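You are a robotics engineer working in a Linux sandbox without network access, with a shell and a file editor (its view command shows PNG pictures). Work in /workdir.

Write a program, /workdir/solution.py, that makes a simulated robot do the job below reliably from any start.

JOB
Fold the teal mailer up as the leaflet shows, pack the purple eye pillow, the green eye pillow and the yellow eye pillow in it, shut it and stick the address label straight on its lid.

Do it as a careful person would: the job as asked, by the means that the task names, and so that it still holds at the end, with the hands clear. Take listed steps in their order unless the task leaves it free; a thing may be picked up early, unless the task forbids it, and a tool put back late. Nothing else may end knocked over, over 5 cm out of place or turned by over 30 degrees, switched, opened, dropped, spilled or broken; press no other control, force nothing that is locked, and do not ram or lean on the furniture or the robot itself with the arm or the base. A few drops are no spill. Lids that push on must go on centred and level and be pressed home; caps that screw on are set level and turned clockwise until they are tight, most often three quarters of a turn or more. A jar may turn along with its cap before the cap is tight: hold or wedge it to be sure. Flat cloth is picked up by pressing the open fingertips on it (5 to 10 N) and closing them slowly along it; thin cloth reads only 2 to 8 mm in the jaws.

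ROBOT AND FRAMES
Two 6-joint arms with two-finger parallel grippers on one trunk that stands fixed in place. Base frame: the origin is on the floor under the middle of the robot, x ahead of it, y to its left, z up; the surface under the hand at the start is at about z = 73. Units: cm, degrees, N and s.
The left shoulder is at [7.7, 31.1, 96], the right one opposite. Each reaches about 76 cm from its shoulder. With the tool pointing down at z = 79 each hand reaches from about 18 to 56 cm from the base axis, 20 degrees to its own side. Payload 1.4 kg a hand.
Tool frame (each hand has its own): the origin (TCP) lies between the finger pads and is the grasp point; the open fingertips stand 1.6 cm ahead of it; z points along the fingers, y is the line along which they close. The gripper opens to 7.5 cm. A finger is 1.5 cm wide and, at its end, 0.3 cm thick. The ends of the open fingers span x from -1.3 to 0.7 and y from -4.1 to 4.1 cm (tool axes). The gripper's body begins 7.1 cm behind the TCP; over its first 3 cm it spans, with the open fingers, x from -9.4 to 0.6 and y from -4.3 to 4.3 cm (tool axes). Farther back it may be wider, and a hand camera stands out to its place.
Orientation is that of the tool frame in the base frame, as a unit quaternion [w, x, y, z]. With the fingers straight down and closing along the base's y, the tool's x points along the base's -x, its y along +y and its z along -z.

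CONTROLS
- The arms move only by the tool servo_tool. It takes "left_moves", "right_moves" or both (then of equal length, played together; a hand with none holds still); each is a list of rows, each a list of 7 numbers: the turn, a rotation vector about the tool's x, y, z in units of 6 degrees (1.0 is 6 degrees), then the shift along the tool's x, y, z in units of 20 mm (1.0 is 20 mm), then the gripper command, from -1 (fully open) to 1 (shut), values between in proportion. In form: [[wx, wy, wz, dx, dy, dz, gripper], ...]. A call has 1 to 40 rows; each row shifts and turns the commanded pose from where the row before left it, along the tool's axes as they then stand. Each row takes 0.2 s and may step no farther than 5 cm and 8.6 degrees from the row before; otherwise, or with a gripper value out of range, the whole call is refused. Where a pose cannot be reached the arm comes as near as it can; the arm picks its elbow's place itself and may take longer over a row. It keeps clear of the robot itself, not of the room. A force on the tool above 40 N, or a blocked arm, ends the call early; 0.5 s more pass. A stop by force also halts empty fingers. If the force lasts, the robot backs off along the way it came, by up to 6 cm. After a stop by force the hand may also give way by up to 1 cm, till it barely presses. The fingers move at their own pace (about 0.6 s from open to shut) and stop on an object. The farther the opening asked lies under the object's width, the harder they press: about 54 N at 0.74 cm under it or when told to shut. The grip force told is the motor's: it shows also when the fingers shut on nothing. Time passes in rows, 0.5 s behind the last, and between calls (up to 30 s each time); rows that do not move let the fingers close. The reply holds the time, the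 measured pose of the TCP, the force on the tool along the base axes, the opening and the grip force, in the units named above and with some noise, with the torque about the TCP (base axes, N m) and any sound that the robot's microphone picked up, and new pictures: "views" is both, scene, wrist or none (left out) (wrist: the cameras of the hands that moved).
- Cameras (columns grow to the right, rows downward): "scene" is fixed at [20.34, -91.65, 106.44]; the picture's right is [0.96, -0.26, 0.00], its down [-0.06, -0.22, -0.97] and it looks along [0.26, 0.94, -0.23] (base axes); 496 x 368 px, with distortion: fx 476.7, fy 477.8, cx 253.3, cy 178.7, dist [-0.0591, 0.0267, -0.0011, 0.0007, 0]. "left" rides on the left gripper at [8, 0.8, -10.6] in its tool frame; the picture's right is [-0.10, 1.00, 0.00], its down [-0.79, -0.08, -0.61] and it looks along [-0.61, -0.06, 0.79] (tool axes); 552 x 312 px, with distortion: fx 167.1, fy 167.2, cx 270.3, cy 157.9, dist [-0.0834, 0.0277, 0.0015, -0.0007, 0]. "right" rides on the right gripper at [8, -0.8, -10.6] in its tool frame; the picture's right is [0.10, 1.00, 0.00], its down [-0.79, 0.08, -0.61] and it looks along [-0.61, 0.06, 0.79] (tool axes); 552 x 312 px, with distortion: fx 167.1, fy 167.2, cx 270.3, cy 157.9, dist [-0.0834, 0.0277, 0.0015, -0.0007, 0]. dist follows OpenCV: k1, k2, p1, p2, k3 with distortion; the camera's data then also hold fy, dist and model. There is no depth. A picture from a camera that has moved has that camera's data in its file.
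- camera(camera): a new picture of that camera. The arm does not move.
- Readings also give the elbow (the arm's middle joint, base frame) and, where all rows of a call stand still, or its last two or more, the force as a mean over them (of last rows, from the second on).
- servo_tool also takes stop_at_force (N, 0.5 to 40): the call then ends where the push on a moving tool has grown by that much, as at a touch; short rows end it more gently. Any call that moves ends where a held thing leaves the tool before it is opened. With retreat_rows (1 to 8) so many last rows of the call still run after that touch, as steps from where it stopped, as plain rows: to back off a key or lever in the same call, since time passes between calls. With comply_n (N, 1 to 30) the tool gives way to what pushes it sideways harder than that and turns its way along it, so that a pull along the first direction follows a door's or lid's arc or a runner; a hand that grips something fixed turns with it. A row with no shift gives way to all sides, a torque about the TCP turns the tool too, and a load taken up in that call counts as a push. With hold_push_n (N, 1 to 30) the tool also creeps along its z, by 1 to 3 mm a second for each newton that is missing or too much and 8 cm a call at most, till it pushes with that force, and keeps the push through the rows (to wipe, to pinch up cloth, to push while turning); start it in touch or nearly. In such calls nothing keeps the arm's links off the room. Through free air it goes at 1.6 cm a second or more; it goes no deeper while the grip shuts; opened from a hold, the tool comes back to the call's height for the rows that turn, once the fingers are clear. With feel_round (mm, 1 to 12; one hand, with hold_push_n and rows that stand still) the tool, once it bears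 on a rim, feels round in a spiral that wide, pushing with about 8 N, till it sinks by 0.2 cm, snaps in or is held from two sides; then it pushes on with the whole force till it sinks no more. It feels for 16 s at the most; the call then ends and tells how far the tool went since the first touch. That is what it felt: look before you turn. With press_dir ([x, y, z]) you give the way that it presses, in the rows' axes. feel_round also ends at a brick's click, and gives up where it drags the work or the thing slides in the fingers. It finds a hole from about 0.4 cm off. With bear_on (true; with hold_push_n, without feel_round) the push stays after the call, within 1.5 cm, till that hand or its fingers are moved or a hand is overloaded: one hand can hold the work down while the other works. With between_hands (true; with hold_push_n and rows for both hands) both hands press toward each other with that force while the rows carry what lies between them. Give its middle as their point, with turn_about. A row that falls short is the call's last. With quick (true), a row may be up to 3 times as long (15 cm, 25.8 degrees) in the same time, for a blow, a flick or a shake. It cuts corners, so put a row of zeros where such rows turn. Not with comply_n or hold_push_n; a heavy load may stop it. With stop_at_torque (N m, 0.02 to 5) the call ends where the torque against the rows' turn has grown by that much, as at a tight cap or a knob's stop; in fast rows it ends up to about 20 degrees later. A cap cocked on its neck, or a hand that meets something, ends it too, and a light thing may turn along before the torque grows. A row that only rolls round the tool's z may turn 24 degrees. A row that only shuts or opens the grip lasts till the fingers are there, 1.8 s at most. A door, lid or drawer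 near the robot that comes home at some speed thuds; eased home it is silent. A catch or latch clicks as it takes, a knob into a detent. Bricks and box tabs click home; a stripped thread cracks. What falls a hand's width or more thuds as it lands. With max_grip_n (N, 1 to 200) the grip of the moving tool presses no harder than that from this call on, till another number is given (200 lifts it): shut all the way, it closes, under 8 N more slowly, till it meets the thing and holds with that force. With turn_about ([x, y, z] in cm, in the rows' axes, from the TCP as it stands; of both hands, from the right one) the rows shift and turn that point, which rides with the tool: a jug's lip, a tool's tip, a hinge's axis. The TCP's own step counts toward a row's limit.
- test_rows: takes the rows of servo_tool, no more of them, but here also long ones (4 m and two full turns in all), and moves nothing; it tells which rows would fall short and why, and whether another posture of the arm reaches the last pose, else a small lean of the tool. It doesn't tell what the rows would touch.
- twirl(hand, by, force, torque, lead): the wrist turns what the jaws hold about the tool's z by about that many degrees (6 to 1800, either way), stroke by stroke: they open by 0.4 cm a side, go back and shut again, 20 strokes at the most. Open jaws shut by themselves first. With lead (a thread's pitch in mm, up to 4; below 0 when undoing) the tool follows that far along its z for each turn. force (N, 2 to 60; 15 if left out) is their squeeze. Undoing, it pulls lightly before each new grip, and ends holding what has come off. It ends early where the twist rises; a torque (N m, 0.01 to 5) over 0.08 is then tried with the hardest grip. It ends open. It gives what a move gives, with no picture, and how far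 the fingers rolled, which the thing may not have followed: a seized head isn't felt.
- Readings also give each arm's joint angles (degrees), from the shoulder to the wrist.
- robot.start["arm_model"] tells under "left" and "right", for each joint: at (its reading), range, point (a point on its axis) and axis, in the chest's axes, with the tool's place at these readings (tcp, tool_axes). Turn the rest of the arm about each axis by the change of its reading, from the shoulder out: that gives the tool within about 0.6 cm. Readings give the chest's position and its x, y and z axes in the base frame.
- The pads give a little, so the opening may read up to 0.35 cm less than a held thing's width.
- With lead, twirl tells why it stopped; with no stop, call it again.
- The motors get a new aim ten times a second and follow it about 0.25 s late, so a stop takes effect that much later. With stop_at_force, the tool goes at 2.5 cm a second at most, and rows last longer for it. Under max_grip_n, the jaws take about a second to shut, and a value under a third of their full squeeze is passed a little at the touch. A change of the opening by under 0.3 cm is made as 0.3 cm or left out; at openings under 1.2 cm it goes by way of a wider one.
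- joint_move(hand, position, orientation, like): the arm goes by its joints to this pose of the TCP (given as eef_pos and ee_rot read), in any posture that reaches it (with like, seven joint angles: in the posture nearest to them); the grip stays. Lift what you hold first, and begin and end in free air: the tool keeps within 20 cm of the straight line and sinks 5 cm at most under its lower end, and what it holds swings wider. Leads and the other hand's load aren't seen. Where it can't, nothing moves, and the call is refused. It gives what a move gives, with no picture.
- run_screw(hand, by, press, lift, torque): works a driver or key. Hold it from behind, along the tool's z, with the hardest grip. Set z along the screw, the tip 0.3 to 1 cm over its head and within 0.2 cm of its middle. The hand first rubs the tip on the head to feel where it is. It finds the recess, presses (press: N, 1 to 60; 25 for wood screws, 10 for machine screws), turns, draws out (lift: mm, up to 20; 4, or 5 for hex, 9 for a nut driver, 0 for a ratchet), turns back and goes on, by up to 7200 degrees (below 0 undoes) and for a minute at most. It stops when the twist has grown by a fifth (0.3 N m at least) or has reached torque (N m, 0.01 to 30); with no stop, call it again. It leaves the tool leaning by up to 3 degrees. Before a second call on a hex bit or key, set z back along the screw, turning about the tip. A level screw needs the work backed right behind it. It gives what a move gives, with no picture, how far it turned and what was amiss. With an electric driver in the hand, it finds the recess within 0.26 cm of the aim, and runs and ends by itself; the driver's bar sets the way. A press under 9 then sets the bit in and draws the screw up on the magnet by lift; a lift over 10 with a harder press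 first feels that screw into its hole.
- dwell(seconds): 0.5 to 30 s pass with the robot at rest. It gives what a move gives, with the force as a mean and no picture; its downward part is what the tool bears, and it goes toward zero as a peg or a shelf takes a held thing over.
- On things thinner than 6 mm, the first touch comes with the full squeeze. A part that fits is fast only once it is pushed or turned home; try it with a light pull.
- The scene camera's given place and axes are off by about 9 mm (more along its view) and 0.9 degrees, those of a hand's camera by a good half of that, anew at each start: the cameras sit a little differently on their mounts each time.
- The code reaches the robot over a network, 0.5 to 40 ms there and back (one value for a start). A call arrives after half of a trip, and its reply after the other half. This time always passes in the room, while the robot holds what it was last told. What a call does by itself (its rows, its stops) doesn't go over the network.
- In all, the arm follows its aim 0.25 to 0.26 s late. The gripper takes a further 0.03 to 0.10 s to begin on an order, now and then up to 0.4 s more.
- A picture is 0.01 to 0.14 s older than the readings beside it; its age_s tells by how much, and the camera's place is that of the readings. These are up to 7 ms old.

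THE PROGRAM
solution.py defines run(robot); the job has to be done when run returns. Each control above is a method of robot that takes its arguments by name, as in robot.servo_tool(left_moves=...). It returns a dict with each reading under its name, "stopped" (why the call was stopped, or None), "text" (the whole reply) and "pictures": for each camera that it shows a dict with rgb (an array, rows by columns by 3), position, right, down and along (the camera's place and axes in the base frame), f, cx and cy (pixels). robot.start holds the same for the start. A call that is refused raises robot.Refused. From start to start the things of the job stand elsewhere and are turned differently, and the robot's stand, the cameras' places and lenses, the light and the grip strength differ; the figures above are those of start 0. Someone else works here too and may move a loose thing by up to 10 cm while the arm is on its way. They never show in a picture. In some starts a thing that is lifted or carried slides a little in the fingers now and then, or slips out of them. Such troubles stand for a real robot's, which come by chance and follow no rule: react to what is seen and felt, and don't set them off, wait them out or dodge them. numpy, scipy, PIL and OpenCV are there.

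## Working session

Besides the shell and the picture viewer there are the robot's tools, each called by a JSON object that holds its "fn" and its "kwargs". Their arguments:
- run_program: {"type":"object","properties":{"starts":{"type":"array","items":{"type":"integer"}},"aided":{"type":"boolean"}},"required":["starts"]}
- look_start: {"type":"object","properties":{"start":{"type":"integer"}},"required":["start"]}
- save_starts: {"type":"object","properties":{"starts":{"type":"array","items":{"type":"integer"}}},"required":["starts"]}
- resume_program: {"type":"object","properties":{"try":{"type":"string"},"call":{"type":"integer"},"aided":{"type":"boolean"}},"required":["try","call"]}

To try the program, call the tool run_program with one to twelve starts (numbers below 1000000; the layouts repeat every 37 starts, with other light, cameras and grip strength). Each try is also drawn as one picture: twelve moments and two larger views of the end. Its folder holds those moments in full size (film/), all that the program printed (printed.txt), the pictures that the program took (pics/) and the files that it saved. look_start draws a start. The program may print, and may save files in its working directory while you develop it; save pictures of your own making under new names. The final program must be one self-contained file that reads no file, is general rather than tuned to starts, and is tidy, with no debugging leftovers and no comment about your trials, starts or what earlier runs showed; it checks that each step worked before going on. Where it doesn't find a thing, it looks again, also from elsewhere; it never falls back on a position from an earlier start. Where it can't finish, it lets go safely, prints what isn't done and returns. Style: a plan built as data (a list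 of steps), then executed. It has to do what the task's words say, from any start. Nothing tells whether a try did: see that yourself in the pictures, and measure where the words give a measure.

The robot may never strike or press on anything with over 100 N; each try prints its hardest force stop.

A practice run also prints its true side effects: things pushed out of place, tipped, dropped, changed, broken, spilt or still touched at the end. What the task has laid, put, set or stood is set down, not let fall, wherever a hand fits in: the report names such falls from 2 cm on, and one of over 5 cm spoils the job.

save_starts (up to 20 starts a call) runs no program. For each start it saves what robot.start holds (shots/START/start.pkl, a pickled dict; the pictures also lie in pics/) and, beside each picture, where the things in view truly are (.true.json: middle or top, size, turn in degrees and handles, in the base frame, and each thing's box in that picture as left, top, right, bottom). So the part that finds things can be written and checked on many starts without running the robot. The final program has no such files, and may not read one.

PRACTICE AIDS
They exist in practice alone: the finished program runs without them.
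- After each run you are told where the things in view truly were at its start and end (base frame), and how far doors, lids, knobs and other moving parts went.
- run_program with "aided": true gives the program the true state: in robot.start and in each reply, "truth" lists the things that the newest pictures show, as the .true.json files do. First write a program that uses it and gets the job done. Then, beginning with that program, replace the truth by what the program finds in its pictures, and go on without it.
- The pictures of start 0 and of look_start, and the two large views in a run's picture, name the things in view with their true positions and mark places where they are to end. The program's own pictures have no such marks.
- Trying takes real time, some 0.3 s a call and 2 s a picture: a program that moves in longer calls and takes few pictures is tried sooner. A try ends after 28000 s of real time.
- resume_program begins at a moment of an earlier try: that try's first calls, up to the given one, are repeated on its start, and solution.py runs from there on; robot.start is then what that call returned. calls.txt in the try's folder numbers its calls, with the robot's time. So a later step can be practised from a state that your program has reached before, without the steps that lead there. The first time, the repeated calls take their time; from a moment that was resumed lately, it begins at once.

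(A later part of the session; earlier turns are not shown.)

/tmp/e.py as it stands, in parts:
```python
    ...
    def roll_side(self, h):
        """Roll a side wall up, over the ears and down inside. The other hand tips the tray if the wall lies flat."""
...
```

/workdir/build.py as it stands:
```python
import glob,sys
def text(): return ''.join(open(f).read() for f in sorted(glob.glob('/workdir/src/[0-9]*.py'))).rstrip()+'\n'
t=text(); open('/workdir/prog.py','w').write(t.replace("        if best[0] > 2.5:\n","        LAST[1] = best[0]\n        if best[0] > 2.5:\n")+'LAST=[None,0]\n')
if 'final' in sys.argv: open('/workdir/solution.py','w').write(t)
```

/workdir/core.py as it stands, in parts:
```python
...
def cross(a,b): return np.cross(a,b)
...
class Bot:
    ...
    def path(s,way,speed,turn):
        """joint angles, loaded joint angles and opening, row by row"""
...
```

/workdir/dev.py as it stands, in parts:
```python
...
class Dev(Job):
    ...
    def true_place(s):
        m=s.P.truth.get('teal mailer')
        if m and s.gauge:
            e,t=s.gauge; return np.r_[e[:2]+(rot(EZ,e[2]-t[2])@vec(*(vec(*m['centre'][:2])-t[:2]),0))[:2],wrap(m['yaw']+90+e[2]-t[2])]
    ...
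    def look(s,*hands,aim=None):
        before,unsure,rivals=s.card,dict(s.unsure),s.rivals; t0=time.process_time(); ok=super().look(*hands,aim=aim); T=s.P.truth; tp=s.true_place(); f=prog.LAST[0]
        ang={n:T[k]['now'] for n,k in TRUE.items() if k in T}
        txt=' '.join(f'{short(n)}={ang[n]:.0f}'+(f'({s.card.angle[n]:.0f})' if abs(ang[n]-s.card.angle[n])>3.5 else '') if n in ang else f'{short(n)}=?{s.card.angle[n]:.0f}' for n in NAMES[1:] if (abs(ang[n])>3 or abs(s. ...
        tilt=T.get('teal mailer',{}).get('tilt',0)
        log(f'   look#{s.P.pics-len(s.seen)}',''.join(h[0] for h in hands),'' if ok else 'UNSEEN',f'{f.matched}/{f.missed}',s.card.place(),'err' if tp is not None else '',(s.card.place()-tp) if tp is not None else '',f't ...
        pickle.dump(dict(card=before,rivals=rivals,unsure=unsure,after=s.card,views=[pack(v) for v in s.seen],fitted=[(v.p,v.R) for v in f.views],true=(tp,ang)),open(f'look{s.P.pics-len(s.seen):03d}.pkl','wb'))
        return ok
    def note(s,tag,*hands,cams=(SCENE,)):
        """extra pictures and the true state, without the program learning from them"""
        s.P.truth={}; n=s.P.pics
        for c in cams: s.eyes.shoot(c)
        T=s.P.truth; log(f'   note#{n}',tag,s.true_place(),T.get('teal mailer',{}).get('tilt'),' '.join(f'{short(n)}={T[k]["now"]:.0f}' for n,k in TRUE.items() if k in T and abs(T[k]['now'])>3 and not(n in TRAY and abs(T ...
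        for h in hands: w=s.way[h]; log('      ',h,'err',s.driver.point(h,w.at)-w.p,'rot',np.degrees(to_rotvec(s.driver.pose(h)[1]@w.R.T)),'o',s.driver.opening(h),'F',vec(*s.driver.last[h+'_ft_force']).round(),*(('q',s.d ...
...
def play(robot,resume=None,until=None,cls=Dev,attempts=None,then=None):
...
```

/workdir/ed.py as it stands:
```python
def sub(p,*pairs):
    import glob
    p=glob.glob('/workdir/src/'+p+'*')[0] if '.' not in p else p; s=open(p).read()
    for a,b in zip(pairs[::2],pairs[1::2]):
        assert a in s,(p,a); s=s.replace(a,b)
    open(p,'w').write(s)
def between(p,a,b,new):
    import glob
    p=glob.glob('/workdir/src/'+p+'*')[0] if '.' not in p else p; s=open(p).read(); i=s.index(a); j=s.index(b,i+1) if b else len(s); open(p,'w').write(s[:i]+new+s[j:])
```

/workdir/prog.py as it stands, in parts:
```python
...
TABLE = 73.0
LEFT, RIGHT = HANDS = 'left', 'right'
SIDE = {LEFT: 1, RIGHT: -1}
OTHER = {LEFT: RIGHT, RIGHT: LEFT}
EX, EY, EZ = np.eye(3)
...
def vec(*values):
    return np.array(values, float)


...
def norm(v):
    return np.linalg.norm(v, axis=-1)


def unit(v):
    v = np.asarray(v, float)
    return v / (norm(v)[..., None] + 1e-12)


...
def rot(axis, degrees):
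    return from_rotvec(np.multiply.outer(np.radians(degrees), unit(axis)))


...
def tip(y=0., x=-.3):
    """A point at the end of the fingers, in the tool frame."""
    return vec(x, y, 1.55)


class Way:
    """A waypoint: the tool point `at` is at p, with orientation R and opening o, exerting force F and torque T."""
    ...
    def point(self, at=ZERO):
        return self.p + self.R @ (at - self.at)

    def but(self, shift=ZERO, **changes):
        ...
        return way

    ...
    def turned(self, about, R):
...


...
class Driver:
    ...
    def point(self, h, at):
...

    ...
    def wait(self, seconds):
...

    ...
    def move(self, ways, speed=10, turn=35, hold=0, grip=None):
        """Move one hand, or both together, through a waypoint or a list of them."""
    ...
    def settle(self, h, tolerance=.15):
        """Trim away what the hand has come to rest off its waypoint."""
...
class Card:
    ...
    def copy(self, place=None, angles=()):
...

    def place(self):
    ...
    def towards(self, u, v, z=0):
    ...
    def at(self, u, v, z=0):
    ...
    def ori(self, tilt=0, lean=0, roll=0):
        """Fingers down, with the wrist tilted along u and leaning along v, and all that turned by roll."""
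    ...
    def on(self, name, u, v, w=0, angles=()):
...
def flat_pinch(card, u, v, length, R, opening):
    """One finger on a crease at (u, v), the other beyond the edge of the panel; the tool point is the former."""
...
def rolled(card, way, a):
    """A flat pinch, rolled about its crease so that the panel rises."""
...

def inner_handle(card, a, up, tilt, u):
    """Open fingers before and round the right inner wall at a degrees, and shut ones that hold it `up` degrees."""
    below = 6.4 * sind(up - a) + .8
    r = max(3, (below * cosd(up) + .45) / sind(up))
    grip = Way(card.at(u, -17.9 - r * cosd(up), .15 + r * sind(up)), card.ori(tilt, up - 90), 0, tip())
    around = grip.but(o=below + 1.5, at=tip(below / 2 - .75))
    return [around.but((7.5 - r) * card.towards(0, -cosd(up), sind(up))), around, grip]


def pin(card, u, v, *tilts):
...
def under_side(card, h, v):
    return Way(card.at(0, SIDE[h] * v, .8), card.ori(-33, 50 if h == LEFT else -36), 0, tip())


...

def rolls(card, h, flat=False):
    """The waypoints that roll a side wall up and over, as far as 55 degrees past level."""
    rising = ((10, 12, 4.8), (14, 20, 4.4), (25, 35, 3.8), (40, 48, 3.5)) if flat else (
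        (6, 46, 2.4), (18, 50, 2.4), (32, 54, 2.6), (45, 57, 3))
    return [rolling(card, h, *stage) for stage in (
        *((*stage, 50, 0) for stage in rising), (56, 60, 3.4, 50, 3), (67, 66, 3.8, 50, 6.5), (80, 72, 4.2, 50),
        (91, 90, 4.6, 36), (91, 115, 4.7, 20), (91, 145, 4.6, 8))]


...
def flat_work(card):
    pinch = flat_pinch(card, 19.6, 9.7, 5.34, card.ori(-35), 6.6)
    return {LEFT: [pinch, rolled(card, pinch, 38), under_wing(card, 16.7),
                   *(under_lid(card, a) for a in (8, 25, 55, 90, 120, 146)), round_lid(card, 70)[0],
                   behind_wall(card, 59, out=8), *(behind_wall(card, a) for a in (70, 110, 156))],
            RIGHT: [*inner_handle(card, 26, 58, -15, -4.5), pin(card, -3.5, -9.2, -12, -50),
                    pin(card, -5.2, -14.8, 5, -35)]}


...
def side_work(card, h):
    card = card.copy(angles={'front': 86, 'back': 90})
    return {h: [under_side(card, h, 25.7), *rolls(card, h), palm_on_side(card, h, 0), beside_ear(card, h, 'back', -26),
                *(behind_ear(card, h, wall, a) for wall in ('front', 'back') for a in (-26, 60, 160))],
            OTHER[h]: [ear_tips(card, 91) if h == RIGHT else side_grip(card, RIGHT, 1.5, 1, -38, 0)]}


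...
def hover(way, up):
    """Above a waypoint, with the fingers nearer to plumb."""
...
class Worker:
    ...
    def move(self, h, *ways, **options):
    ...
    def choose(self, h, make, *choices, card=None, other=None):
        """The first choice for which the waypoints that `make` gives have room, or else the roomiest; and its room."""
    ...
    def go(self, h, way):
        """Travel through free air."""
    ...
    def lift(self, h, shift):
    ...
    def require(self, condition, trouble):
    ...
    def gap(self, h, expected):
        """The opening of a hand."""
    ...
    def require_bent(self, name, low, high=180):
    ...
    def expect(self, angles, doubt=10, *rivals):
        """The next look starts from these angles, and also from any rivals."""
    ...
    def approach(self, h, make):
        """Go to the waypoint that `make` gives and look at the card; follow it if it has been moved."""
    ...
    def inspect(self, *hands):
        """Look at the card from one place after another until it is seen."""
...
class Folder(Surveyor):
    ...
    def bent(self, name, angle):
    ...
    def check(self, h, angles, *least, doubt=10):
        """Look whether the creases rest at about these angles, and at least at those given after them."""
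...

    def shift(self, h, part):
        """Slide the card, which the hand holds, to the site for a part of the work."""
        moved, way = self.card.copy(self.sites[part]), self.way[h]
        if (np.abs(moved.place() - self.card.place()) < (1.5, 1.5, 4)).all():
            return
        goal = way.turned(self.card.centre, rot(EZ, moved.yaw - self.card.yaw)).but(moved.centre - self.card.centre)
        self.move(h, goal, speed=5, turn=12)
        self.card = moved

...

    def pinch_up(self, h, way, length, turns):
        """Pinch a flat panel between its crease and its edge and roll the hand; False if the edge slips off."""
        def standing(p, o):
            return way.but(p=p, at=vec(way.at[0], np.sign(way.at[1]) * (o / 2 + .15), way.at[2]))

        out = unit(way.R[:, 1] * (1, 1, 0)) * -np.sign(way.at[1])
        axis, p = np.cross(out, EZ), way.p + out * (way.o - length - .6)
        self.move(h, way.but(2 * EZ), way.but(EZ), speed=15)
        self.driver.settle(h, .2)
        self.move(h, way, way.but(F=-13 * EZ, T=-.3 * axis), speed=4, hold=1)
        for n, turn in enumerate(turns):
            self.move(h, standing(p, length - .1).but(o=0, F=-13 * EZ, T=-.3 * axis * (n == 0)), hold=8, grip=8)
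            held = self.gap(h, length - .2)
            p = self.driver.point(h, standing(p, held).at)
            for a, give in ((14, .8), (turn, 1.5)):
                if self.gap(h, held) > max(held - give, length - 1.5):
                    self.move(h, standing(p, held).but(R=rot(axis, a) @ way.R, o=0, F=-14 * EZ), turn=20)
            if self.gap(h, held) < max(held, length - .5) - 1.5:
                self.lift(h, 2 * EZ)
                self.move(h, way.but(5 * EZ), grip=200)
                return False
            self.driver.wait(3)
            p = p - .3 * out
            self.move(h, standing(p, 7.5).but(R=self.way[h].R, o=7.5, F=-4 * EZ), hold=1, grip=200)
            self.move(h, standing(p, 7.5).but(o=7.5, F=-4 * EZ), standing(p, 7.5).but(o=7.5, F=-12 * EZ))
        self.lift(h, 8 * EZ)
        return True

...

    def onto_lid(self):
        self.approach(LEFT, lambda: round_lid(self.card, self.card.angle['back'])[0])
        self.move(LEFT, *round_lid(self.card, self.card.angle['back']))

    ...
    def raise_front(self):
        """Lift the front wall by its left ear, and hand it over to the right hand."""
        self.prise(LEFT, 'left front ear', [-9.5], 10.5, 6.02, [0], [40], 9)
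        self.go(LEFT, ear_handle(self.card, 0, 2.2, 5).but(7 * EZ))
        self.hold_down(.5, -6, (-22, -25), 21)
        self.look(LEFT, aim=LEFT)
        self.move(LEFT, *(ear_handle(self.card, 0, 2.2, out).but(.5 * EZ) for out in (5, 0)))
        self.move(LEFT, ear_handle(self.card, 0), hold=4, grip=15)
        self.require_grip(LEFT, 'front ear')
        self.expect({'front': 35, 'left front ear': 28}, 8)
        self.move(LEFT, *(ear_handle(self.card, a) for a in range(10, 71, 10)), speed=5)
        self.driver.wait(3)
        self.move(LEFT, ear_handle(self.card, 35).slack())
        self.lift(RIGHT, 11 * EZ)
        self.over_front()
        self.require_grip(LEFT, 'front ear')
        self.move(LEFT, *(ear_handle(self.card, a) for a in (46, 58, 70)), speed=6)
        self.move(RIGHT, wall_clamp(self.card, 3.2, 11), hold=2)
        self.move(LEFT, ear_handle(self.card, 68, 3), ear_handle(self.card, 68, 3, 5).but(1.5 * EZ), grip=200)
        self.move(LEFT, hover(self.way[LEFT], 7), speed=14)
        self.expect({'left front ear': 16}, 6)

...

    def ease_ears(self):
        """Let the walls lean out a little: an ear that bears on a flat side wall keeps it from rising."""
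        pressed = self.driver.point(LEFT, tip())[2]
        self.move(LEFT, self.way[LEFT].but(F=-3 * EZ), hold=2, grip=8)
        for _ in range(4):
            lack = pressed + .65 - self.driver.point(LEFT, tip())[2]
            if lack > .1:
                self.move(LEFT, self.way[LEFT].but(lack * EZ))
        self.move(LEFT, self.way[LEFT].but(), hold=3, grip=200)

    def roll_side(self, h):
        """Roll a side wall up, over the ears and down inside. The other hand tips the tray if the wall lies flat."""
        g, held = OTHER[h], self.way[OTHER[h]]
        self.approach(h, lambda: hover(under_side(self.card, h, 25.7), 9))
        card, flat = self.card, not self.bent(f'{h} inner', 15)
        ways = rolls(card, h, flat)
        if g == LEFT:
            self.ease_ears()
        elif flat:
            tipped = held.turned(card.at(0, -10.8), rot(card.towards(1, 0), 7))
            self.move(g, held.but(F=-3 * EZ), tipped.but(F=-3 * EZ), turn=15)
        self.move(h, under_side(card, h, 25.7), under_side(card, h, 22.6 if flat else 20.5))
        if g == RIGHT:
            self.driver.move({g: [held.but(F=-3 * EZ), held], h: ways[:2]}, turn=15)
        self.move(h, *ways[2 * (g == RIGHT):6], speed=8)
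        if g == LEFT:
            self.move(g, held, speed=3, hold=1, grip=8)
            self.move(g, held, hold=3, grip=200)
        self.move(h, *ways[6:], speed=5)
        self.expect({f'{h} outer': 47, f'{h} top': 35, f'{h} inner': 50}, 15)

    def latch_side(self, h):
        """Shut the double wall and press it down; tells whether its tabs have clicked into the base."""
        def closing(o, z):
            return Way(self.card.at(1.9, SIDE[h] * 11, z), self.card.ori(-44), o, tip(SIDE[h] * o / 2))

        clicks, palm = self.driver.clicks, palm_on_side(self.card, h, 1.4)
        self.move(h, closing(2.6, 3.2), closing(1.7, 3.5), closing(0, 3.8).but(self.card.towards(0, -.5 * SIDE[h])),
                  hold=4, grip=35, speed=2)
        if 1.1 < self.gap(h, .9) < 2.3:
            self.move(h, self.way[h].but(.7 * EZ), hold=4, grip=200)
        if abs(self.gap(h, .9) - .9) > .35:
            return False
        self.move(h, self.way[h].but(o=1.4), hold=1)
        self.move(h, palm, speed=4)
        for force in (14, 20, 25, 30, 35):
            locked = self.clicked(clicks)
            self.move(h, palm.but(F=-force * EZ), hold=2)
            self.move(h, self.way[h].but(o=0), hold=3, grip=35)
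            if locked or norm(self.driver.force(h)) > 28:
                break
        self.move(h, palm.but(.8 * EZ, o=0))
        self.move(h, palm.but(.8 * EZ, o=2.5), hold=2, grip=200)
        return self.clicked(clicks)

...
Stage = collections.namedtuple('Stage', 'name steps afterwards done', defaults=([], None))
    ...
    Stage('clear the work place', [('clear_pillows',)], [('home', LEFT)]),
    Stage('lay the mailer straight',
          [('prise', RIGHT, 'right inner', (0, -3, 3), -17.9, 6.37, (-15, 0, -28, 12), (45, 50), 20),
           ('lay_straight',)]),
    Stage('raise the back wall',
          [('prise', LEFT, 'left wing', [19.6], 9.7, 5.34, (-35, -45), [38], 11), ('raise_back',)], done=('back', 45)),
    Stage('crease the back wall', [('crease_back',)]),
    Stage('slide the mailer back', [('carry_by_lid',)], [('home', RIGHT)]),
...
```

```bash
cd /workdir; cat > solution.py <<'E'
import sys; sys.path.insert(0,'/workdir')
from dev import *
def then(s):
    def tips(card,u,v,o,roll=0): return Way(card.at(u,v,.3),card.ori(0,0,roll),o,tip())
    def drag(tag,u,v,o,force,goal,roll=0):
        s.approach(RIGHT,lambda: tips(s.card,u,v,o,roll).but(8*EZ))
        w=tips(s.card,u,v,o,roll); s.move(RIGHT,w.but(EZ),w,w.but(F=-force*EZ),hold=1)
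        s.note(tag+' pressed',RIGHT)
        moved=s.card.copy(goal(s.card.place())); g=tips(moved,u,v,o,roll).but(F=-force*EZ)
        s.move(RIGHT,g,speed=5,turn=12,hold=1); s.note(tag+f' to {moved.place()}',RIGHT)
        s.lift(RIGHT,8*EZ); s.card=s.card.copy(s.true_place())
    drag('base shift',0,-3,7.5,7,lambda p:p+(-5,0,0))
    drag('base turn',0,-3,7.5,7,lambda p:p+(0,0,25))
    drag('inner turn',0,-21,7.5,7,lambda p:p+(0,0,20),90)
    drag('ear turn',9.7,-13.5,4,7,lambda p:p+(0,0,-15),0)
def run(robot): play(robot,resume=('097_start14',53),then=then)
E
```

```text
(no output)
```

{"fn": "resume_program", "kwargs": {"try": "097_start14", "call": 53, "aided": true}}

```text
start 14: the program ran to its end; ended at 126 s after 32 calls; force stops 0; side effects: none; picture: runs/103_start14/film.png
truly, at the start (base frame, cm): teal mailer middle [43.4, -1.7, 73.1], turned -124.0 degrees; eye pillow middle [34.2, 34.3, 73.9], turned -34.0 degrees; teal mailer inside top [43.7, -2.0, 73.3], turned -124.0 degrees; eye pillow middle [57.4, 36.8, 73.9], turned 136.0 degrees; eye pillow middle [68.7, 22.3, 73.9], turned 37.0 degrees; address label middle [51.5, -42.4, 80.5], turned -81.0 degrees; teal mailer left front ear middle [42.9, 14.9, 73.1], turned to -0.0 degrees (shut 90.0, open 0.0); teal mailer right front ear middle [27.7, -7.4, 73.1], turned to -0.0 degrees (shut 90.0, open 0.0); teal mailer front wall middle [35.2, 3.8, 73.1], turned to 0.0 degrees (shut 90.0, open 0.0); teal mailer right wall top middle [33.4, -16.4, 73.1], turned to 0.0 degrees (shut 90.0, open 0.0); teal mailer right outer wall middle [35.4, -13.4, 73.1], turned to 0.0 degrees (shut 90.0, open 0.0); teal mailer right inner wall middle [31.4, -19.3, 73.1], turned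 to 0.0 degrees (shut 90.0, open 0.0); teal mailer left outer wall middle [51.3, 9.9, 73.1], turned to 0.0 degrees (shut 90.0, open 0.0); teal mailer left wall top middle [53.3, 12.9, 73.1], turned to 0.0 degrees (shut 90.0, open 0.0); teal mailer left inner wall middle [55.3, 15.8, 73.1], turned to 0.0 degrees (shut 90.0, open 0.0); foam insert middle [41.7, 48.5, 75.3], turned -89.0 degrees
truly, at the end (base frame, cm): teal mailer middle [41.8, -2.4, 73.1], turned -122.0 degrees; eye pillow middle [34.2, 34.3, 73.9], turned -34.0 degrees; teal mailer inside top [42.2, -2.6, 73.3], turned -122.0 degrees; eye pillow middle [57.4, 36.8, 73.9], turned 136.0 degrees; eye pillow middle [68.7, 22.3, 73.9], turned 37.0 degrees; address label middle [51.5, -42.4, 80.5], turned -81.0 degrees; teal mailer right back ear middle [42.9, -19.0, 73.1], turned to -0.0 degrees (shut 90.0, open 0.0); teal mailer right outer wall middle [34.3, -14.3, 73.2], turned to 0.0 degrees (shut 90.0, open 0.0); teal mailer right wall top middle [32.4, -17.4, 73.2], turned to -0.1 degrees (shut 90.0, open 0.0); teal mailer right inner wall middle [30.5, -20.4, 73.2], turned to 0.1 degrees (shut 90.0, open 0.0); teal mailer right lid wing middle [52.1, -23.2, 73.2], turned to 0.0 degrees (shut 90.0, open 0.0); teal mailer back wall middle [50.2, -7.7, 73.1], turned to 0.0 degrees (shut 90.0, open 0.0); teal mailer right front ear middle [26.4, -8.6, 73.2], turned to 0.0 degrees (shut 90.0, open 0.0); teal mailer lid middle [58.5, -12.8, 73.2], turned to 0.0 degrees (shut 90.0, open 0.0); teal mailer front wall middle [33.4, 2.9, 73.2], turned to 0.1 degrees (shut 90.0, open 0.0); foam insert middle [41.7, 48.5, 75.3], turned -89.0 degrees
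truly, parts that move: teal mailer left front ear turns from 90 (shut) to 0 (open) degrees: -0 at the start, -0 to -0 on the way, 0 at the end; teal mailer right front ear turns from 90 (shut) to 0 (open) degrees: -0 at the start, -0 to -0 on the way, 0 at the end; teal mailer front wall turns from 90 (shut) to 0 (open) degrees: 0 at the start, 0 to 0.1 on the way, 0.1 at the end; teal mailer right wall top turns from 90 (shut) to 0 (open) degrees: 0 at the start, -0.2 to 0 on the way, -0.1 at the end; teal mailer right outer wall turns from 90 (shut) to 0 (open) degrees: 0 at the start, 0 to 0.2 on the way, 0 at the end; teal mailer right inner wall turns from 90 (shut) to 0 (open) degrees: 0 at the start, 0 to 0.2 on the way, 0.1 at the end; teal mailer left outer wall turns from 90 (shut) to 0 (open) degrees: 0 at the start, 0 to 0.1 on the way, 0.1 at the end; teal mailer left wall top turns from 90 (shut) to 0 (open) degrees: 0 at the start, 0 to 0 on the way, 0 at the end
```

```bash
cd /workdir; cat runs/103_start14/log.txt
```

```text
   look#0 r  285/20 [ 42.4  -1.1 -34.5] err [ 0.   0.1 -0.1]   
   note#2 base shift pressed [ 42.4  -1.2 -34.4] 0 
       right err [-0.3 -0.3 -0.4] rot [-0.5  0.2 -0.1] o 7.48 F [-1.  0.  7.]
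   note#3 base shift to [ 37.4  -1.1 -34.5] [ 40.4  -1.1 -35.4] 0 
       right err [ 1.6  0.  -0.1] rot [-0.3 -3.5 -0.4] o 7.48 F [3. 0. 5.]
   look#4 r  283/22 [ 40.3  -1.1 -35. ] err [ 0.1 -0.   0.4]   
   note#6 base turn pressed [ 40.2  -1.1 -35.4] 0 
       right err [-0.2 -0.4 -0.4] rot [-0.4  0.2 -0. ] o 7.48 F [0. 1. 8.]
   note#7 base turn to [ 40.3  -1.1 -10. ] [ 40.2  -1.1 -35.4] 0 
       right err [-0.4 -0.3 -0.4] rot [-0.4  1.3 -0.6] o 7.5 F [-2. -0.  4.]
   look#8 r  297/1 [ 40.3  -1.1 -35. ] err [ 0.1 -0.   0.4]   
   note#10 inner turn pressed [ 40.2  -1.1 -35.4] 0 
       right err [-0.2 -0.1 -0.2] rot [ 0.1  0.2 -0.1] o 7.5 F [ 1. -1.  7.]
   note#11 inner turn to [ 40.3  -1.1 -15. ] [ 41.6  -2.  -28.4] 0 
       right err [-2.7 -0.3  0. ] rot [-0.7  5.5 -0.7] o 7.46 F [-4.  1.  9.]
   look#12 r  296/3 [ 41.8  -2.1 -27.6] err [ 0.   0.  -0.2]   
   note#14 ear turn pressed [ 41.8  -2.1 -27.4] 0 
       right err [-0.3 -0.3 -0.4] rot [-0.2  0.5  0.2] o 4.0 F [-0. -1.  6.]
   note#15 ear turn to [ 41.8  -2.1 -42.6] [ 40.9  -1.9 -32.4] 0 
       right err [ 1.4 -0.4 -0.2] rot [-0.7 -3.1 -0.5] o 3.98 F [0. 0. 4.]
```

```bash
cd /workdir; cat > solution.py <<'E'
import sys; sys.path.insert(0,'/workdir')
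from dev import *
def then(s):
    def tips(card,h,o,tilt): return Way(card.at(0,SIDE[h]*14,.3),card.ori(tilt,SIDE[h]*10),o,tip())
    def drag(tag,o,tilt,force,goal,ff,speed=5):
        for h in HANDS: s.go(h,tips(s.card,h,o,tilt).but(8*EZ))
        s.look(*HANDS)
        W={h:tips(s.card,h,o,tilt) for h in HANDS}
        s.driver.move({h:[w.but(EZ),w,w.but(F=-force*EZ)] for h,w in W.items()},hold=1)
        s.note(tag+' pressed',*HANDS)
        moved=s.card.copy(goal); G={h:tips(moved,h,o,tilt) for h in HANDS}
        F={h:force*(ff*unit(G[h].p-W[h].p)-EZ) for h in HANDS}
        s.driver.move({h:[W[h].but(F=F[h]),G[h].but(F=F[h])] for h in HANDS},speed=speed,turn=12,hold=1); s.note(tag+f' to {moved.place()}',*HANDS)
        s.driver.move({h:[G[h].but(F=-force*EZ),G[h],G[h].but(8*EZ)] for h in HANDS}); s.note('lifted'); s.card=s.card.copy(s.true_place())
    drag('A',0,0,8,vec(37,-2,0),.55)
    drag('B',0,-15,14,vec(41,-8,-20),.55)
    drag('C',0,0,4,vec(37,-2,0),.55,3)
def run(robot): play(robot,resume=('097_start14',53),then=then)
E
```

```text
(no output)
```

{"fn": "resume_program", "kwargs": {"try": "097_start14", "call": 53, "aided": true}}

```text
start 14: the program ran to its end; ended at 127 s after 33 calls; force stops 0; side effects: none; picture: runs/104_start14/film.png
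truly, at the start (base frame, cm): teal mailer middle [43.4, -1.7, 73.1], turned -124.0 degrees; eye pillow middle [34.2, 34.3, 73.9], turned -34.0 degrees; teal mailer inside top [43.7, -2.0, 73.3], turned -124.0 degrees; eye pillow middle [57.4, 36.8, 73.9], turned 136.0 degrees; eye pillow middle [68.7, 22.3, 73.9], turned 37.0 degrees; address label middle [51.5, -42.4, 80.5], turned -81.0 degrees; teal mailer left front ear middle [42.9, 14.9, 73.1], turned to -0.0 degrees (shut 90.0, open 0.0); teal mailer right front ear middle [27.7, -7.4, 73.1], turned to -0.0 degrees (shut 90.0, open 0.0); teal mailer front wall middle [35.2, 3.8, 73.1], turned to 0.0 degrees (shut 90.0, open 0.0); teal mailer right wall top middle [33.4, -16.4, 73.1], turned to 0.0 degrees (shut 90.0, open 0.0); teal mailer right outer wall middle [35.4, -13.4, 73.1], turned to 0.0 degrees (shut 90.0, open 0.0); teal mailer right inner wall middle [31.4, -19.3, 73.1], turned to 0.0 degrees (shut 90.0, open 0.0); teal mailer left outer wall middle [51.3, 9.9, 73.1], turned to 0.0 degrees (shut 90.0, open 0.0); teal mailer left wall top middle [53.3, 12.9, 73.1], turned to 0.0 degrees (shut 90.0, open 0.0); teal mailer left inner wall middle [55.3, 15.8, 73.1], turned to 0.0 degrees (shut 90.0, open 0.0); foam insert middle [41.7, 48.5, 75.3], turned -89.0 degrees
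truly, at the end (base frame, cm): teal mailer middle [38.3, -3.4, 73.2], turned -93.0 degrees; eye pillow middle [34.2, 34.3, 73.9], turned -34.0 degrees; teal mailer inside top [38.7, -3.5, 73.3], turned -93.0 degrees; eye pillow middle [57.4, 36.8, 73.9], turned 136.0 degrees; eye pillow middle [68.7, 22.3, 73.9], turned 37.0 degrees; address label middle [51.5, -42.4, 80.5], turned -81.0 degrees; teal mailer right outer wall middle [37.5, -17.5, 73.2], turned to 0.0 degrees (shut 90.0, open 0.0); teal mailer left outer wall middle [39.1, 10.6, 73.2], turned to -0.0 degrees (shut 90.0, open 0.0); teal mailer left wall top middle [39.4, 14.2, 73.2], turned to 0.7 degrees (shut 90.0, open 0.0); teal mailer right wall top middle [37.3, -21.1, 73.2], turned to 1.0 degrees (shut 90.0, open 0.0); teal mailer left inner wall middle [39.6, 17.7, 73.2], turned to -0.0 degrees (shut 90.0, open 0.0); teal mailer right inner wall middle [37.1, -24.6, 73.2], turned to -0.0 degrees (shut 90.0, open 0.0); teal mailer left front ear middle [29.3, 10.6, 73.2], turned to 0.1 degrees (shut 90.0, open 0.0); teal mailer right front ear middle [27.8, -16.3, 73.2], turned to 0.1 degrees (shut 90.0, open 0.0); teal mailer right back ear middle [47.3, -17.5, 73.2], turned to 0.1 degrees (shut 90.0, open 0.0); teal mailer left back ear middle [48.9, 9.4, 73.2], turned to 0.1 degrees (shut 90.0, open 0.0)
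truly, parts that move: teal mailer left front ear turns from 90 (shut) to 0 (open) degrees: -0 at the start, -0 to 0.1 on the way, 0.1 at the end; teal mailer right front ear turns from 90 (shut) to 0 (open) degrees: -0 at the start, -0 to 0.1 on the way, 0.1 at the end; teal mailer front wall turns from 90 (shut) to 0 (open) degrees: 0 at the start, 0 to 0 on the way, 0 at the end; teal mailer right wall top turns from 90 (shut) to 0 (open) degrees: 0 at the start, 0 to 1.1 on the way, 1 at the end; teal mailer right outer wall turns from 90 (shut) to 0 (open) degrees: 0 at the start, -0.1 to 0 on the way, 0 at the end; teal mailer right inner wall turns from 90 (shut) to 0 (open) degrees: 0 at the start, 0 to 0 on the way, -0 at the end; teal mailer left outer wall turns from 90 (shut) to 0 (open) degrees: 0 at the start, 0 to 0 on the way, -0 at the end; teal mailer left wall top turns from 90 (shut) to 0 (open) degrees: 0 at the start, 0 to 0.7 on the way, 0.7 at the end
```

```bash
cd /workdir; cat runs/104_start14/log.txt
```

```text
   look#0 lr  433/9 [ 42.4  -1.2 -34.5] err [ 0.1 -0.  -0.1]   
   note#3 A pressed [ 42.4  -1.2 -34.4] 0 
       left err [-0.1  0.  -0.9] rot [ 0.2  0.  -0.5] o 0.0 F [2. 0. 7.] q [ 22.  82.  24.  72.  79. -17.]
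       right err [-0.5 -0.2 -0.3] rot [-0.8  0.7  0. ] o 0.0 F [-0. -0.  8.]
   note#4 A to [37. -2.  0.] [ 40.4  -2.1 -15.4] 0 
       left err [-1.2  0.2 -0.5] rot [ 0.6  2.1 -0.4] o 0.0 F [ 4. -2.  4.]
       right err [ 0.1 -0.7 -0.3] rot [-1.4 -0.1 -0.2] o 0.0 F [-3.  2.  7.]
   note#5 lifted [ 40.4  -2.1 -15.4] 0 
   look#6 lr  408/5 [ 40.5  -2.  -15.1] err [0.1 0.1 0.3]   
   note#9 B pressed [ 40.4  -2.1 -15.4] 0 
       left err [-0.3  0.3 -0.5] rot [0.6 0.6 0.3] o 0.0 F [ 1. -1. 13.]
       right err [-0.4 -0.2 -0.2] rot [-0.8  0.6  0.1] o 0.0 F [ 2.  0. 16.]
   note#10 B to [ 41.  -8. -20.] [ 40.6  -7.5 -19.4] 0 
       left err [-0.8 -0.1 -0.5] rot [ 0.3  1.6 -0.2] o 0.0 F [-2.  6. 11.]
       right err [-0.8 -1.  -0.2] rot [-1.9  1.7 -0.7] o 0.0 F [ 1.  6. 13.]
   note#11 lifted [ 40.6  -7.5 -19.4] 0 
   look#12 lr  436/13 [ 40.7  -7.5 -18.8] err [0.1 0.  0.6]   
   note#15 C pressed [ 40.6  -7.5 -19.4] 0 
       left err [-0.1  0.3 -0.7] rot [0.4 0.6 0. ] o 0.0 F [-1.  1.  4.]
       right err [-0.3 -0.2 -0.2] rot [-0.2  0.4  0. ] o 0.0 F [0. 0. 3.]
   note#16 C to [37. -2.  0.] [37.3 -2.9 -3.4] 0 
       left err [-0.7  0.5 -0.4] rot [ 1.4  1.3 -0.1] o 0.0 F [ 1. -1.  2.]
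       right err [-0.2  0.6 -0.2] rot [1.3 0.1 0.4] o 0.0 F [-1. -0.  0.]
   note#17 lifted [37.3 -2.9 -3.4] 0 
```

```bash
cd /workdir; cat ed.py; cat > e1.py <<'E'
from ed import *
between('8b','    def pinch_up','    def onto_lid','''    def pinch_up(self, h, way, length, turn):
        """Pinch a flat panel between its crease and its edge and roll the hand; False if the edge slips off."""
        def standing(p, o):
            return way.but(p=p, at=vec(way.at[0], np.sign(way.at[1]) * (o / 2 + .15), way.at[2]))

        out = unit(way.R[:, 1] * (1, 1, 0)) * -np.sign(way.at[1])
        axis, p = np.cross(out, EZ), way.p + out * (way.o - length - .6)
        self.move(h, way.but(2 * EZ), way.but(EZ), speed=15)
        self.driver.settle(h, .2)
        self.move(h, way, way.but(F=-13 * EZ, T=-.3 * axis), speed=4, hold=1)
        self.move(h, standing(p, length - .1).but(o=0, F=-13 * EZ, T=-.3 * axis), hold=8, grip=8)
        held = self.gap(h, length - .2)
        p = self.driver.point(h, standing(p, held).at)
        for a, give in ((14, .8), (turn, 1.5)):
            if self.gap(h, held) > max(held - give, length - 1.5):
                self.move(h, standing(p, held).but(R=rot(axis, a) @ way.R, o=0, F=-14 * EZ), turn=20)
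        if self.gap(h, held) < max(held, length - .5) - 1.5:
            self.lift(h, 2 * EZ)
            self.move(h, way.but(5 * EZ), grip=200)
            return False
        self.driver.wait(3)
        way = standing(p - .3 * out, 7.5).but(o=7.5, F=-4 * EZ)
        self.move(h, way.but(R=self.way[h].R), hold=1, grip=200)
        self.move(h, way, way.but(F=-12 * EZ))
        self.lift(h, 8 * EZ)
        return True

    def prise(self, name, u, v, length, tilts, turn, enough):
        """Raise a panel on the left so far that a finger gets under it."""
        def make(tilt):
            return flat_pinch(self.card, u, v, length, self.card.ori(tilt), min(7.5, length + 1.3))

        def pressed(tilt):
            return [rolled(self.card, make(tilt), a).but(F=-14 * EZ) for a in (0, turn)]

        for _ in range(5):
            if self.bent(name, enough):
                return
            (tilt,), _ = self.choose(LEFT, pressed, tilts)
            self.approach(LEFT, lambda: make(tilt).but(9 * EZ))
            raised = self.pinch_up(LEFT, make(tilt), length, turn)
            self.check(LEFT, {name: .55 * turn - 6 if raised else self.card.angle[name]}, doubt=6)
        self.require_bent(name, enough)

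    def lay_straight(self):
        """Press on the flat card with both hands and draw it to its site."""
        def make(card, h, u, v, tilt):
            return pin(card, u, SIDE[h] * v, tilt, SIDE[h] * 10)

        def stops(h, *place):
            return [make(card, h, *place).but(x * EX, F=-12 * EZ) for card in (self.card, there) for x in (0, 2.5)]

        there = self.card.copy(self.sites['flat'])
        for _ in range(4):
            if self.lies_at('flat'):
                return
            places = {h: self.choose(h, lambda *place: stops(h, *place), (0, -4, 4, 9), (14, 9), (-15, -30, 0, 12))[0]
                      for h in HANDS}
            self.go(LEFT, make(self.card, LEFT, *places[LEFT]).but(9 * EZ))
            self.approach(RIGHT, lambda: make(self.card, RIGHT, *places[RIGHT]).but(9 * EZ))
            ways, before = {}, self.card
            for h in HANDS:
                start, end = (make(card, h, *places[h]) for card in (before, there))
                force = 12 * ((end.p - start.p) / max(norm(end.p - start.p), 2) * .55 - EZ)
                ways[h] = [start.but(2 * EZ), start, start.but(F=-12 * EZ), start.but(F=force), end.but(F=force),
                           end.but(F=-6 * EZ), end, end.but(9 * EZ)]
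            self.driver.move({h: ways[h][:1] for h in HANDS}, speed=15)
            self.driver.move({h: ways[h][1:-1] for h in HANDS}, speed=5, turn=12)
            self.driver.move({h: ways[h][-1:] for h in HANDS}, speed=15)
            self.card = there
            if not self.look(*HANDS):
                self.inspect(*HANDS)
        self.require(self.lies_at('flat', 2), 'the mailer does not follow the hands')

''')
sub('8b','''    def shift(self, h, part):
        """Slide the card, which the hand holds, to the site for a part of the work."""
        moved, way = self.card.copy(self.sites[part]), self.way[h]
        if (np.abs(moved.place() - self.card.place()) < (1.5, 1.5, 4)).all():
            return
''','''    def lies_at(self, part, slack=1):
        return (np.abs(self.sites[part] - self.card.place()) < slack * vec(1.5, 1.5, 4)).all()

    def shift(self, h, part):
        """Slide the card, which the hand holds, to the site for a part of the work."""
        if self.lies_at(part):
            return
        moved, way = self.card.copy(self.sites[part]), self.way[h]
''',"self.prise(LEFT, 'left front ear', [-9.5], 10.5, 6.02, [0], [40], 9)","self.prise('left front ear', -9.5, 10.5, 6.02, (0, -10), 40, 9)")
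between('8b','    def ease_ears','    def latch_side','''    def roll_side(self, h):
        """Roll a side wall up, over the ears and down inside. The other hand tips the tray if the wall lies flat."""
        g, held = OTHER[h], self.way[OTHER[h]]
        self.approach(h, lambda: hover(under_side(self.card, h, 25.7), 9))
        card = self.card
        flat = card.on(f'{h} inner', 0, SIDE[h] * 24.3)[2] < TABLE + 4
        ways, tipped = rolls(card, h, flat), held.turned(card.at(0, SIDE[g] * 10.8), rot(card.towards(SIDE[h], 0), 7))
        if flat:
            self.move(g, held.but(F=-3 * EZ), tipped.but(F=-3 * EZ), turn=15)
        self.move(h, under_side(card, h, 25.7), under_side(card, h, 22.6 if flat else 20.5))
        self.driver.move({g: [held.but(F=-3 * EZ) if flat else held, held], h: ways[:2]}, turn=15)
        self.move(h, *ways[2:6], speed=8)
        self.move(h, *ways[6:], speed=5)
        self.expect({f'{h} outer': 47, f'{h} top': 45, f'{h} inner': 40}, 15)

''')
between('7a','def inner_handle','def pin','')
sub('7a','''            RIGHT: [*inner_handle(card, 26, 58, -15, -4.5), pin(card, -3.5, -9.2, -12, -50),
                    pin(card, -5.2, -14.8, 5, -35)]}''','''            RIGHT: [pin(card, -3.5, -9.2, -12, -50), pin(card, -5.2, -14.8, 5, -35)]}''',
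"card.ori(-33, 50 if h == LEFT else -36), 0, tip())","card.ori(-33, SIDE[h] * 48), 0, tip())",
"*rolls(card, h), palm","*rolls(card, h, True), palm","def rolls(card, h, flat=False):","def rolls(card, h, flat):")
sub('9',"""    Stage('lay the mailer straight',
          [('prise', RIGHT, 'right inner', (0, -3, 3), -17.9, 6.37, (-15, 0, -28, 12), (45, 50), 20),
           ('lay_straight',)]),
""","""    Stage('lay the mailer straight', [('lay_straight',)]),
""","""    Stage('raise the back wall',
          [('prise', LEFT, 'left wing', [19.6], 9.7, 5.34, (-35, -45), [38], 11), ('raise_back',)], done=('back', 45)),
""","""    Stage('raise the back wall', [('prise', 'left wing', 19.6, 9.7, 5.34, (-35, -45), 38, 11), ('raise_back',)],
          done=('back', 45)),
""")
E
PYTHONPATH=. python3 e1.py && python3 build.py; cat src/4_sight.py | sed -n 95,268p
```

```text
def sub(p,*pairs):
    import glob
    p=glob.glob('/workdir/src/'+p+'*')[0] if '.' not in p else p; s=open(p).read()
    for a,b in zip(pairs[::2],pairs[1::2]):
        assert a in s,(p,a); s=s.replace(a,b)
    open(p,'w').write(s)
def between(p,a,b,new):
    import glob
    p=glob.glob('/workdir/src/'+p+'*')[0] if '.' not in p else p; s=open(p).read(); i=s.index(a); j=s.index(b,i+1) if b else len(s); open(p,'w').write(s[:i]+new+s[j:])
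            self.fans.append((view.p, rays[near], votes[near]))

    def score(self, card):
        corners = card.corners()
        return sum(votes @ pierced(corners, eye, rays).any(1) for eye, rays, votes in self.fans if len(rays))

    def best_place(self, card, step):
        start = card.place()
        found = minimize(lambda place: -self.score(card.copy(place)), start, method='Nelder-Mead',
                         options={'initial_simplex': start + np.r_[[ZERO], np.diag([step, step, 3 * step])],
                                  'xatol': .15, 'fatol': 5, 'maxfev': 90})
        return card.copy(found.x)

    def best_angle(self, card, name, low, high):
        """The crease's angle by the outline; it stays as it is unless another is clearly better."""
        angles = np.r_[card.angle[name], np.arange(low, high, 4.)]
        scores = vec(*[self.score(card.copy(angles={name: a})) for a in angles])
        return angles[(scores - np.abs(angles - angles[0]) * .25 - 3 * (angles != angles[0])).argmax()]


def visible_edges(card, view):
    """The card's edges as a view should show them: pixel, normal, whether card lies beyond, and derivatives."""
    frames, corners = card.frames(), card.corners()
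    R, t = (np.array(a) for a in zip(*frames.values()))
    points, out = t[EDGE_PANEL] + apply(R[EDGE_PANEL], EDGE_POINT), apply(R[EDGE_PANEL], EDGE_OUT)
    sight, normal = unit(points - view.p), R[EDGE_PANEL, :, 2]
    bent = np.abs(vec(*card.angle.values(), 90))[EDGE_CREASE] > 25
    keep = bent & view.shows(points)
    keep[keep] = depth(corners, R[..., 2], view.p, sight[keep])[0] > norm(points[keep] - view.p) - .25
    points, out, sight, normal, panel = (a[keep] for a in (points, out, sight, normal, EDGE_PANEL))
    facing, distance = (normal * sight).sum(1), norm(points - view.p)
    across = unit(np.cross(np.cross(normal, out), sight))
    across *= np.sign((across * out).sum(1))[:, None]
    points = points - normal * (np.sign(facing) * np.where((out * sight).sum(1) < 0, .05, .12))[:, None]
    gap = np.maximum(.3, 2.5 * distance / view.focus[0])[:, None]
    beyond, met = depth(corners, R[..., 2], view.p, unit(points + gap * across - view.p))
    within = depth(corners, R[..., 2], view.p, unit(points - gap * across - view.p))[0]
    backed = np.isfinite(beyond)
    flush = backed & (np.abs((R[met, :, 2] * normal).sum(1)) > .9)
    keep = np.isfinite(within) & ~flush & (np.abs(facing) > .08)
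    points, across, panel, backed, tangent = (a[keep] for a in (points, across, panel, backed, np.cross(normal, out)))
    pixels = view.project(points)
    slope = np.stack([view.project(points + 1e-3 * e) - pixels for e in np.eye(3)], -1) * 1e3
    normals = unit(apply(slope, tangent))[:, ::-1] * (1, -1)
    normals *= np.sign((normals * apply(slope, across)).sum(1))[:, None]
    gradient = apply(flip(slope), normals)

    def turning(about):
        return np.radians(np.cross(points - about, gradient))

    by_card = [gradient[:, 0], gradient[:, 1], turning(card.centre)[:, 2]]
    for i, (name, (_, point, away, _)) in list(enumerate(PANELS.items()))[1:]:
        by_card.append(CARRIES[panel, i] * (turning(t[i] + R[i] @ vec(*point, 0)) @ R[i] @ vec(away[1], -away[0], 0)))
    return pixels, normals, backed, np.column_stack(by_card), -np.c_[gradient, turning(view.p)]


def find_edges(view, pixels, normals, backed, doubt):
    """How far along its normal each edge is found, whether it is, and whether it is lost in glare."""
    reach = int(min(3 * doubt.max(initial=0), 45)) + 6
    s = np.arange(-reach, reach + .1, .5)
    rgb = sample(view.rgb, pixels[:, None] + normals[:, None] * s[:, None])
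    teal, shade = tealness(rgb), np.log(rgb[..., 1] + 12)
    inner, outer = np.minimum(teal[:, :-12], teal[:, 2:-10]), teal[:, 10:-2]
    rim = np.clip((teal[:, 4:-8] - teal[:, 8:-4]) / (np.abs(inner) + .3), 0, 2) * (outer < .5 * inner - .03)
    flutes = np.minimum(teal[:, :-12], teal[:, 12:]) - teal[:, 6:-6]
    fold = np.clip(np.maximum(np.abs(shade[:, 4:-8] - shade[:, 8:-4]), flutes) * 2, 0, 2)
    strength = np.where(backed[:, None], fold, rim) * (inner > .12)
    score = np.minimum(strength, .5 + .2 * strength) * np.exp(-.5 * (s[6:-6] / (1.5 * doubt[:, None] + 1.5)) ** 2)
    rows, best = np.arange(len(pixels))[:, None], score.argmax(1)[:, None]
    mixed = np.where(backed[:, None], rgb[..., 1], rgb[..., 1] + rgb[..., 2] - 2 * rgb[..., 0])
    mixed = mixed[rows, best + 6 + np.arange(-4, 5)]
    share = np.clip((mixed - mixed[:, -1:]) / (mixed[:, :1] - mixed[:, -1:] + 1e-6), 0, 1)
    glare = rgb[:, 2 * reach - 4].min(1) > 225
    return s[best[:, 0] + 6] + (share.sum(1) - 4.5) * .5, score.max(1) > .15, glare


class Fit:
    """Fits the card's place and creases, and the poses of the cameras, to the edges in some views."""

    def __init__(self, card, views, spread):
        """spread: how far x, y, yaw and each crease may be off."""
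        n = len(spread)
        prior = np.diag(np.r_[np.square(spread), np.zeros(6 * len(views))])
        for i, view in enumerate(views):
            prior[n + 6 * i:n + 6 * i + 6, n + 6 * i:n + 6 * i + 6] = view.covariance
        x, covariance, stiffness = np.zeros(len(prior)), prior, np.linalg.inv(prior)
        for loose in (0, .25, .08, .02, .005, 0, 0):
            self.pose(card, views, x)
            J, offset, noise, doubt, backed, found, glare = self.observe(n, covariance + loose * prior)
            use = found & (~backed | (doubt < 3))
            step = np.zeros(len(x))
            for width in (1.5, .7, .3, .15):
                miss = offset - J @ step
                weight = use / (1 + (miss / (.8 + width * doubt)) ** 2) ** 2 / noise
                self.information = J.T @ (J * weight[:, None])
                covariance = np.linalg.inv(self.information + stiffness)
                step = covariance @ (J.T @ (weight * offset) - stiffness @ x)
            x = x + step
        self.pose(card, views, x)
        self.covariance, self.errors = covariance, x[n:].reshape(-1, 6)
        self.doubt = dict(zip(['x', 'y', 'yaw'] + NAMES[1:], np.sqrt(np.diag(covariance))))
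        good = found & (np.abs(miss) < 1.5)
        self.matched = (good & ~backed).sum()
        self.missed = (~backed & ~good & ~glare).sum()
        self.share = self.matched / max(self.matched + self.missed, 1)
        self.inner = np.where(found & (np.abs(miss) < 3), 1, -1) @ backed

    def pose(self, card, views, x):
        n = len(NAMES) + 2
        self.card = card.copy(card.place() + x[:3], {name: card.angle[name] + d for name, d in zip(NAMES[1:], x[3:])})
        self.views = [view.moved(error) for view, error in zip(views, x[n:].reshape(-1, 6))]

    def observe(self, n, covariance):
        parts = []
        for i, view in enumerate(self.views):
            pixels, normals, backed, by_card, by_camera = visible_edges(self.card, view)
            J = np.zeros((len(pixels), len(covariance)))
            J[:, :n], J[:, n + 6 * i:n + 6 * i + 6] = by_card, by_camera
            doubt = np.sqrt(((J @ covariance) * J).sum(1))
            offset, *flags = find_edges(view, pixels, normals, backed, doubt) if len(J) else (doubt, backed, backed)
            noise = 4 * (.4 ** 2 + (.06 * norm(by_camera[:, :3])) ** 2) * (1 + 3 * backed)
            parts.append((J, offset, noise, doubt, backed, *flags))
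        return [np.concatenate(column) for column in zip(*parts)]


def card_spread(shift, turn, creases=(), others=.01):
    return np.r_[shift, shift, turn, [dict(creases).get(name, others) for name in NAMES[1:]]]


def track(cards, views, unsure):
    """The best fit from some guesses of a card that may have moved; `unsure` tells how far the creases may be off."""
    card = cards[0]
    cover, spread = Cover(views, card.at(4, 0, 4), 42), card_spread(.6, 2.5, unsure, .7)

    def rebent(guess, more=0):
        for name in NAMES:
            doubt = unsure.get(name, -more) + more
            if doubt > 7:
                low, high = np.clip(guess.angle[name] + vec(-8, 5) * doubt, -20, 178)
                guess = guess.copy(angles={name: cover.best_angle(guess, name, low, high)})
        return guess

    def quality(fit):
        return fit.matched - .7 * fit.missed + .6 * fit.inner + cover.score(fit.card) / 15

    fits = [Fit(guess, views, spread) for guess in (*cards, rebent(card))]
    best = max(fits, key=lambda fit: quality(fit) + 12 * (fit is fits[0]))
    if best.share < .8:
        starts = [card.copy(card.place() + (x, y, 0)) for x in (0, -6, 6) for y in (0, -6, 6)]
        moved = cover.best_place(max(starts, key=cover.score), 2)
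        wide = card_spread(1, 4, {name: doubt + 3 for name, doubt in unsure.items()}, 1)
        guesses = card, moved, rebent(card, 6), rebent(moved, 6)
        other = max((Fit(guess, views, wide) for guess in guesses), key=quality)
        best = other if quality(other) > quality(best) + 10 else best
    return best


def find_flat(views):
    """Search the whole table for the flat card; None if no teal is in sight."""
    spots = []
    for view in views:
        rays, votes = view.evidence()
        rays = rays[(votes > .5) & (rays[:, 2] < -.2)]
        spots += list((view.p + rays * ((TABLE - view.p[2]) / rays[:, 2:]))[:, :2])
    spots = vec(*[s for s in spots if 5 < s[0] < 65 and abs(s[1]) < 55])
    if len(spots) < 50:
        return None
    x, y = np.median(spots, 0)
    cover = Cover(views, vec(x, y, TABLE), 50)
    guesses = [Card(x + dx, y + dy, yaw) for dx in (-10, -3, 4) for dy in (-8, 0, 8) for yaw in range(-60, 61, 20)]
    guesses = sorted(guesses, key=cover.score)[-2:]
    return max((cover.best_place(card, 3) for card in guesses), key=cover.score)
```

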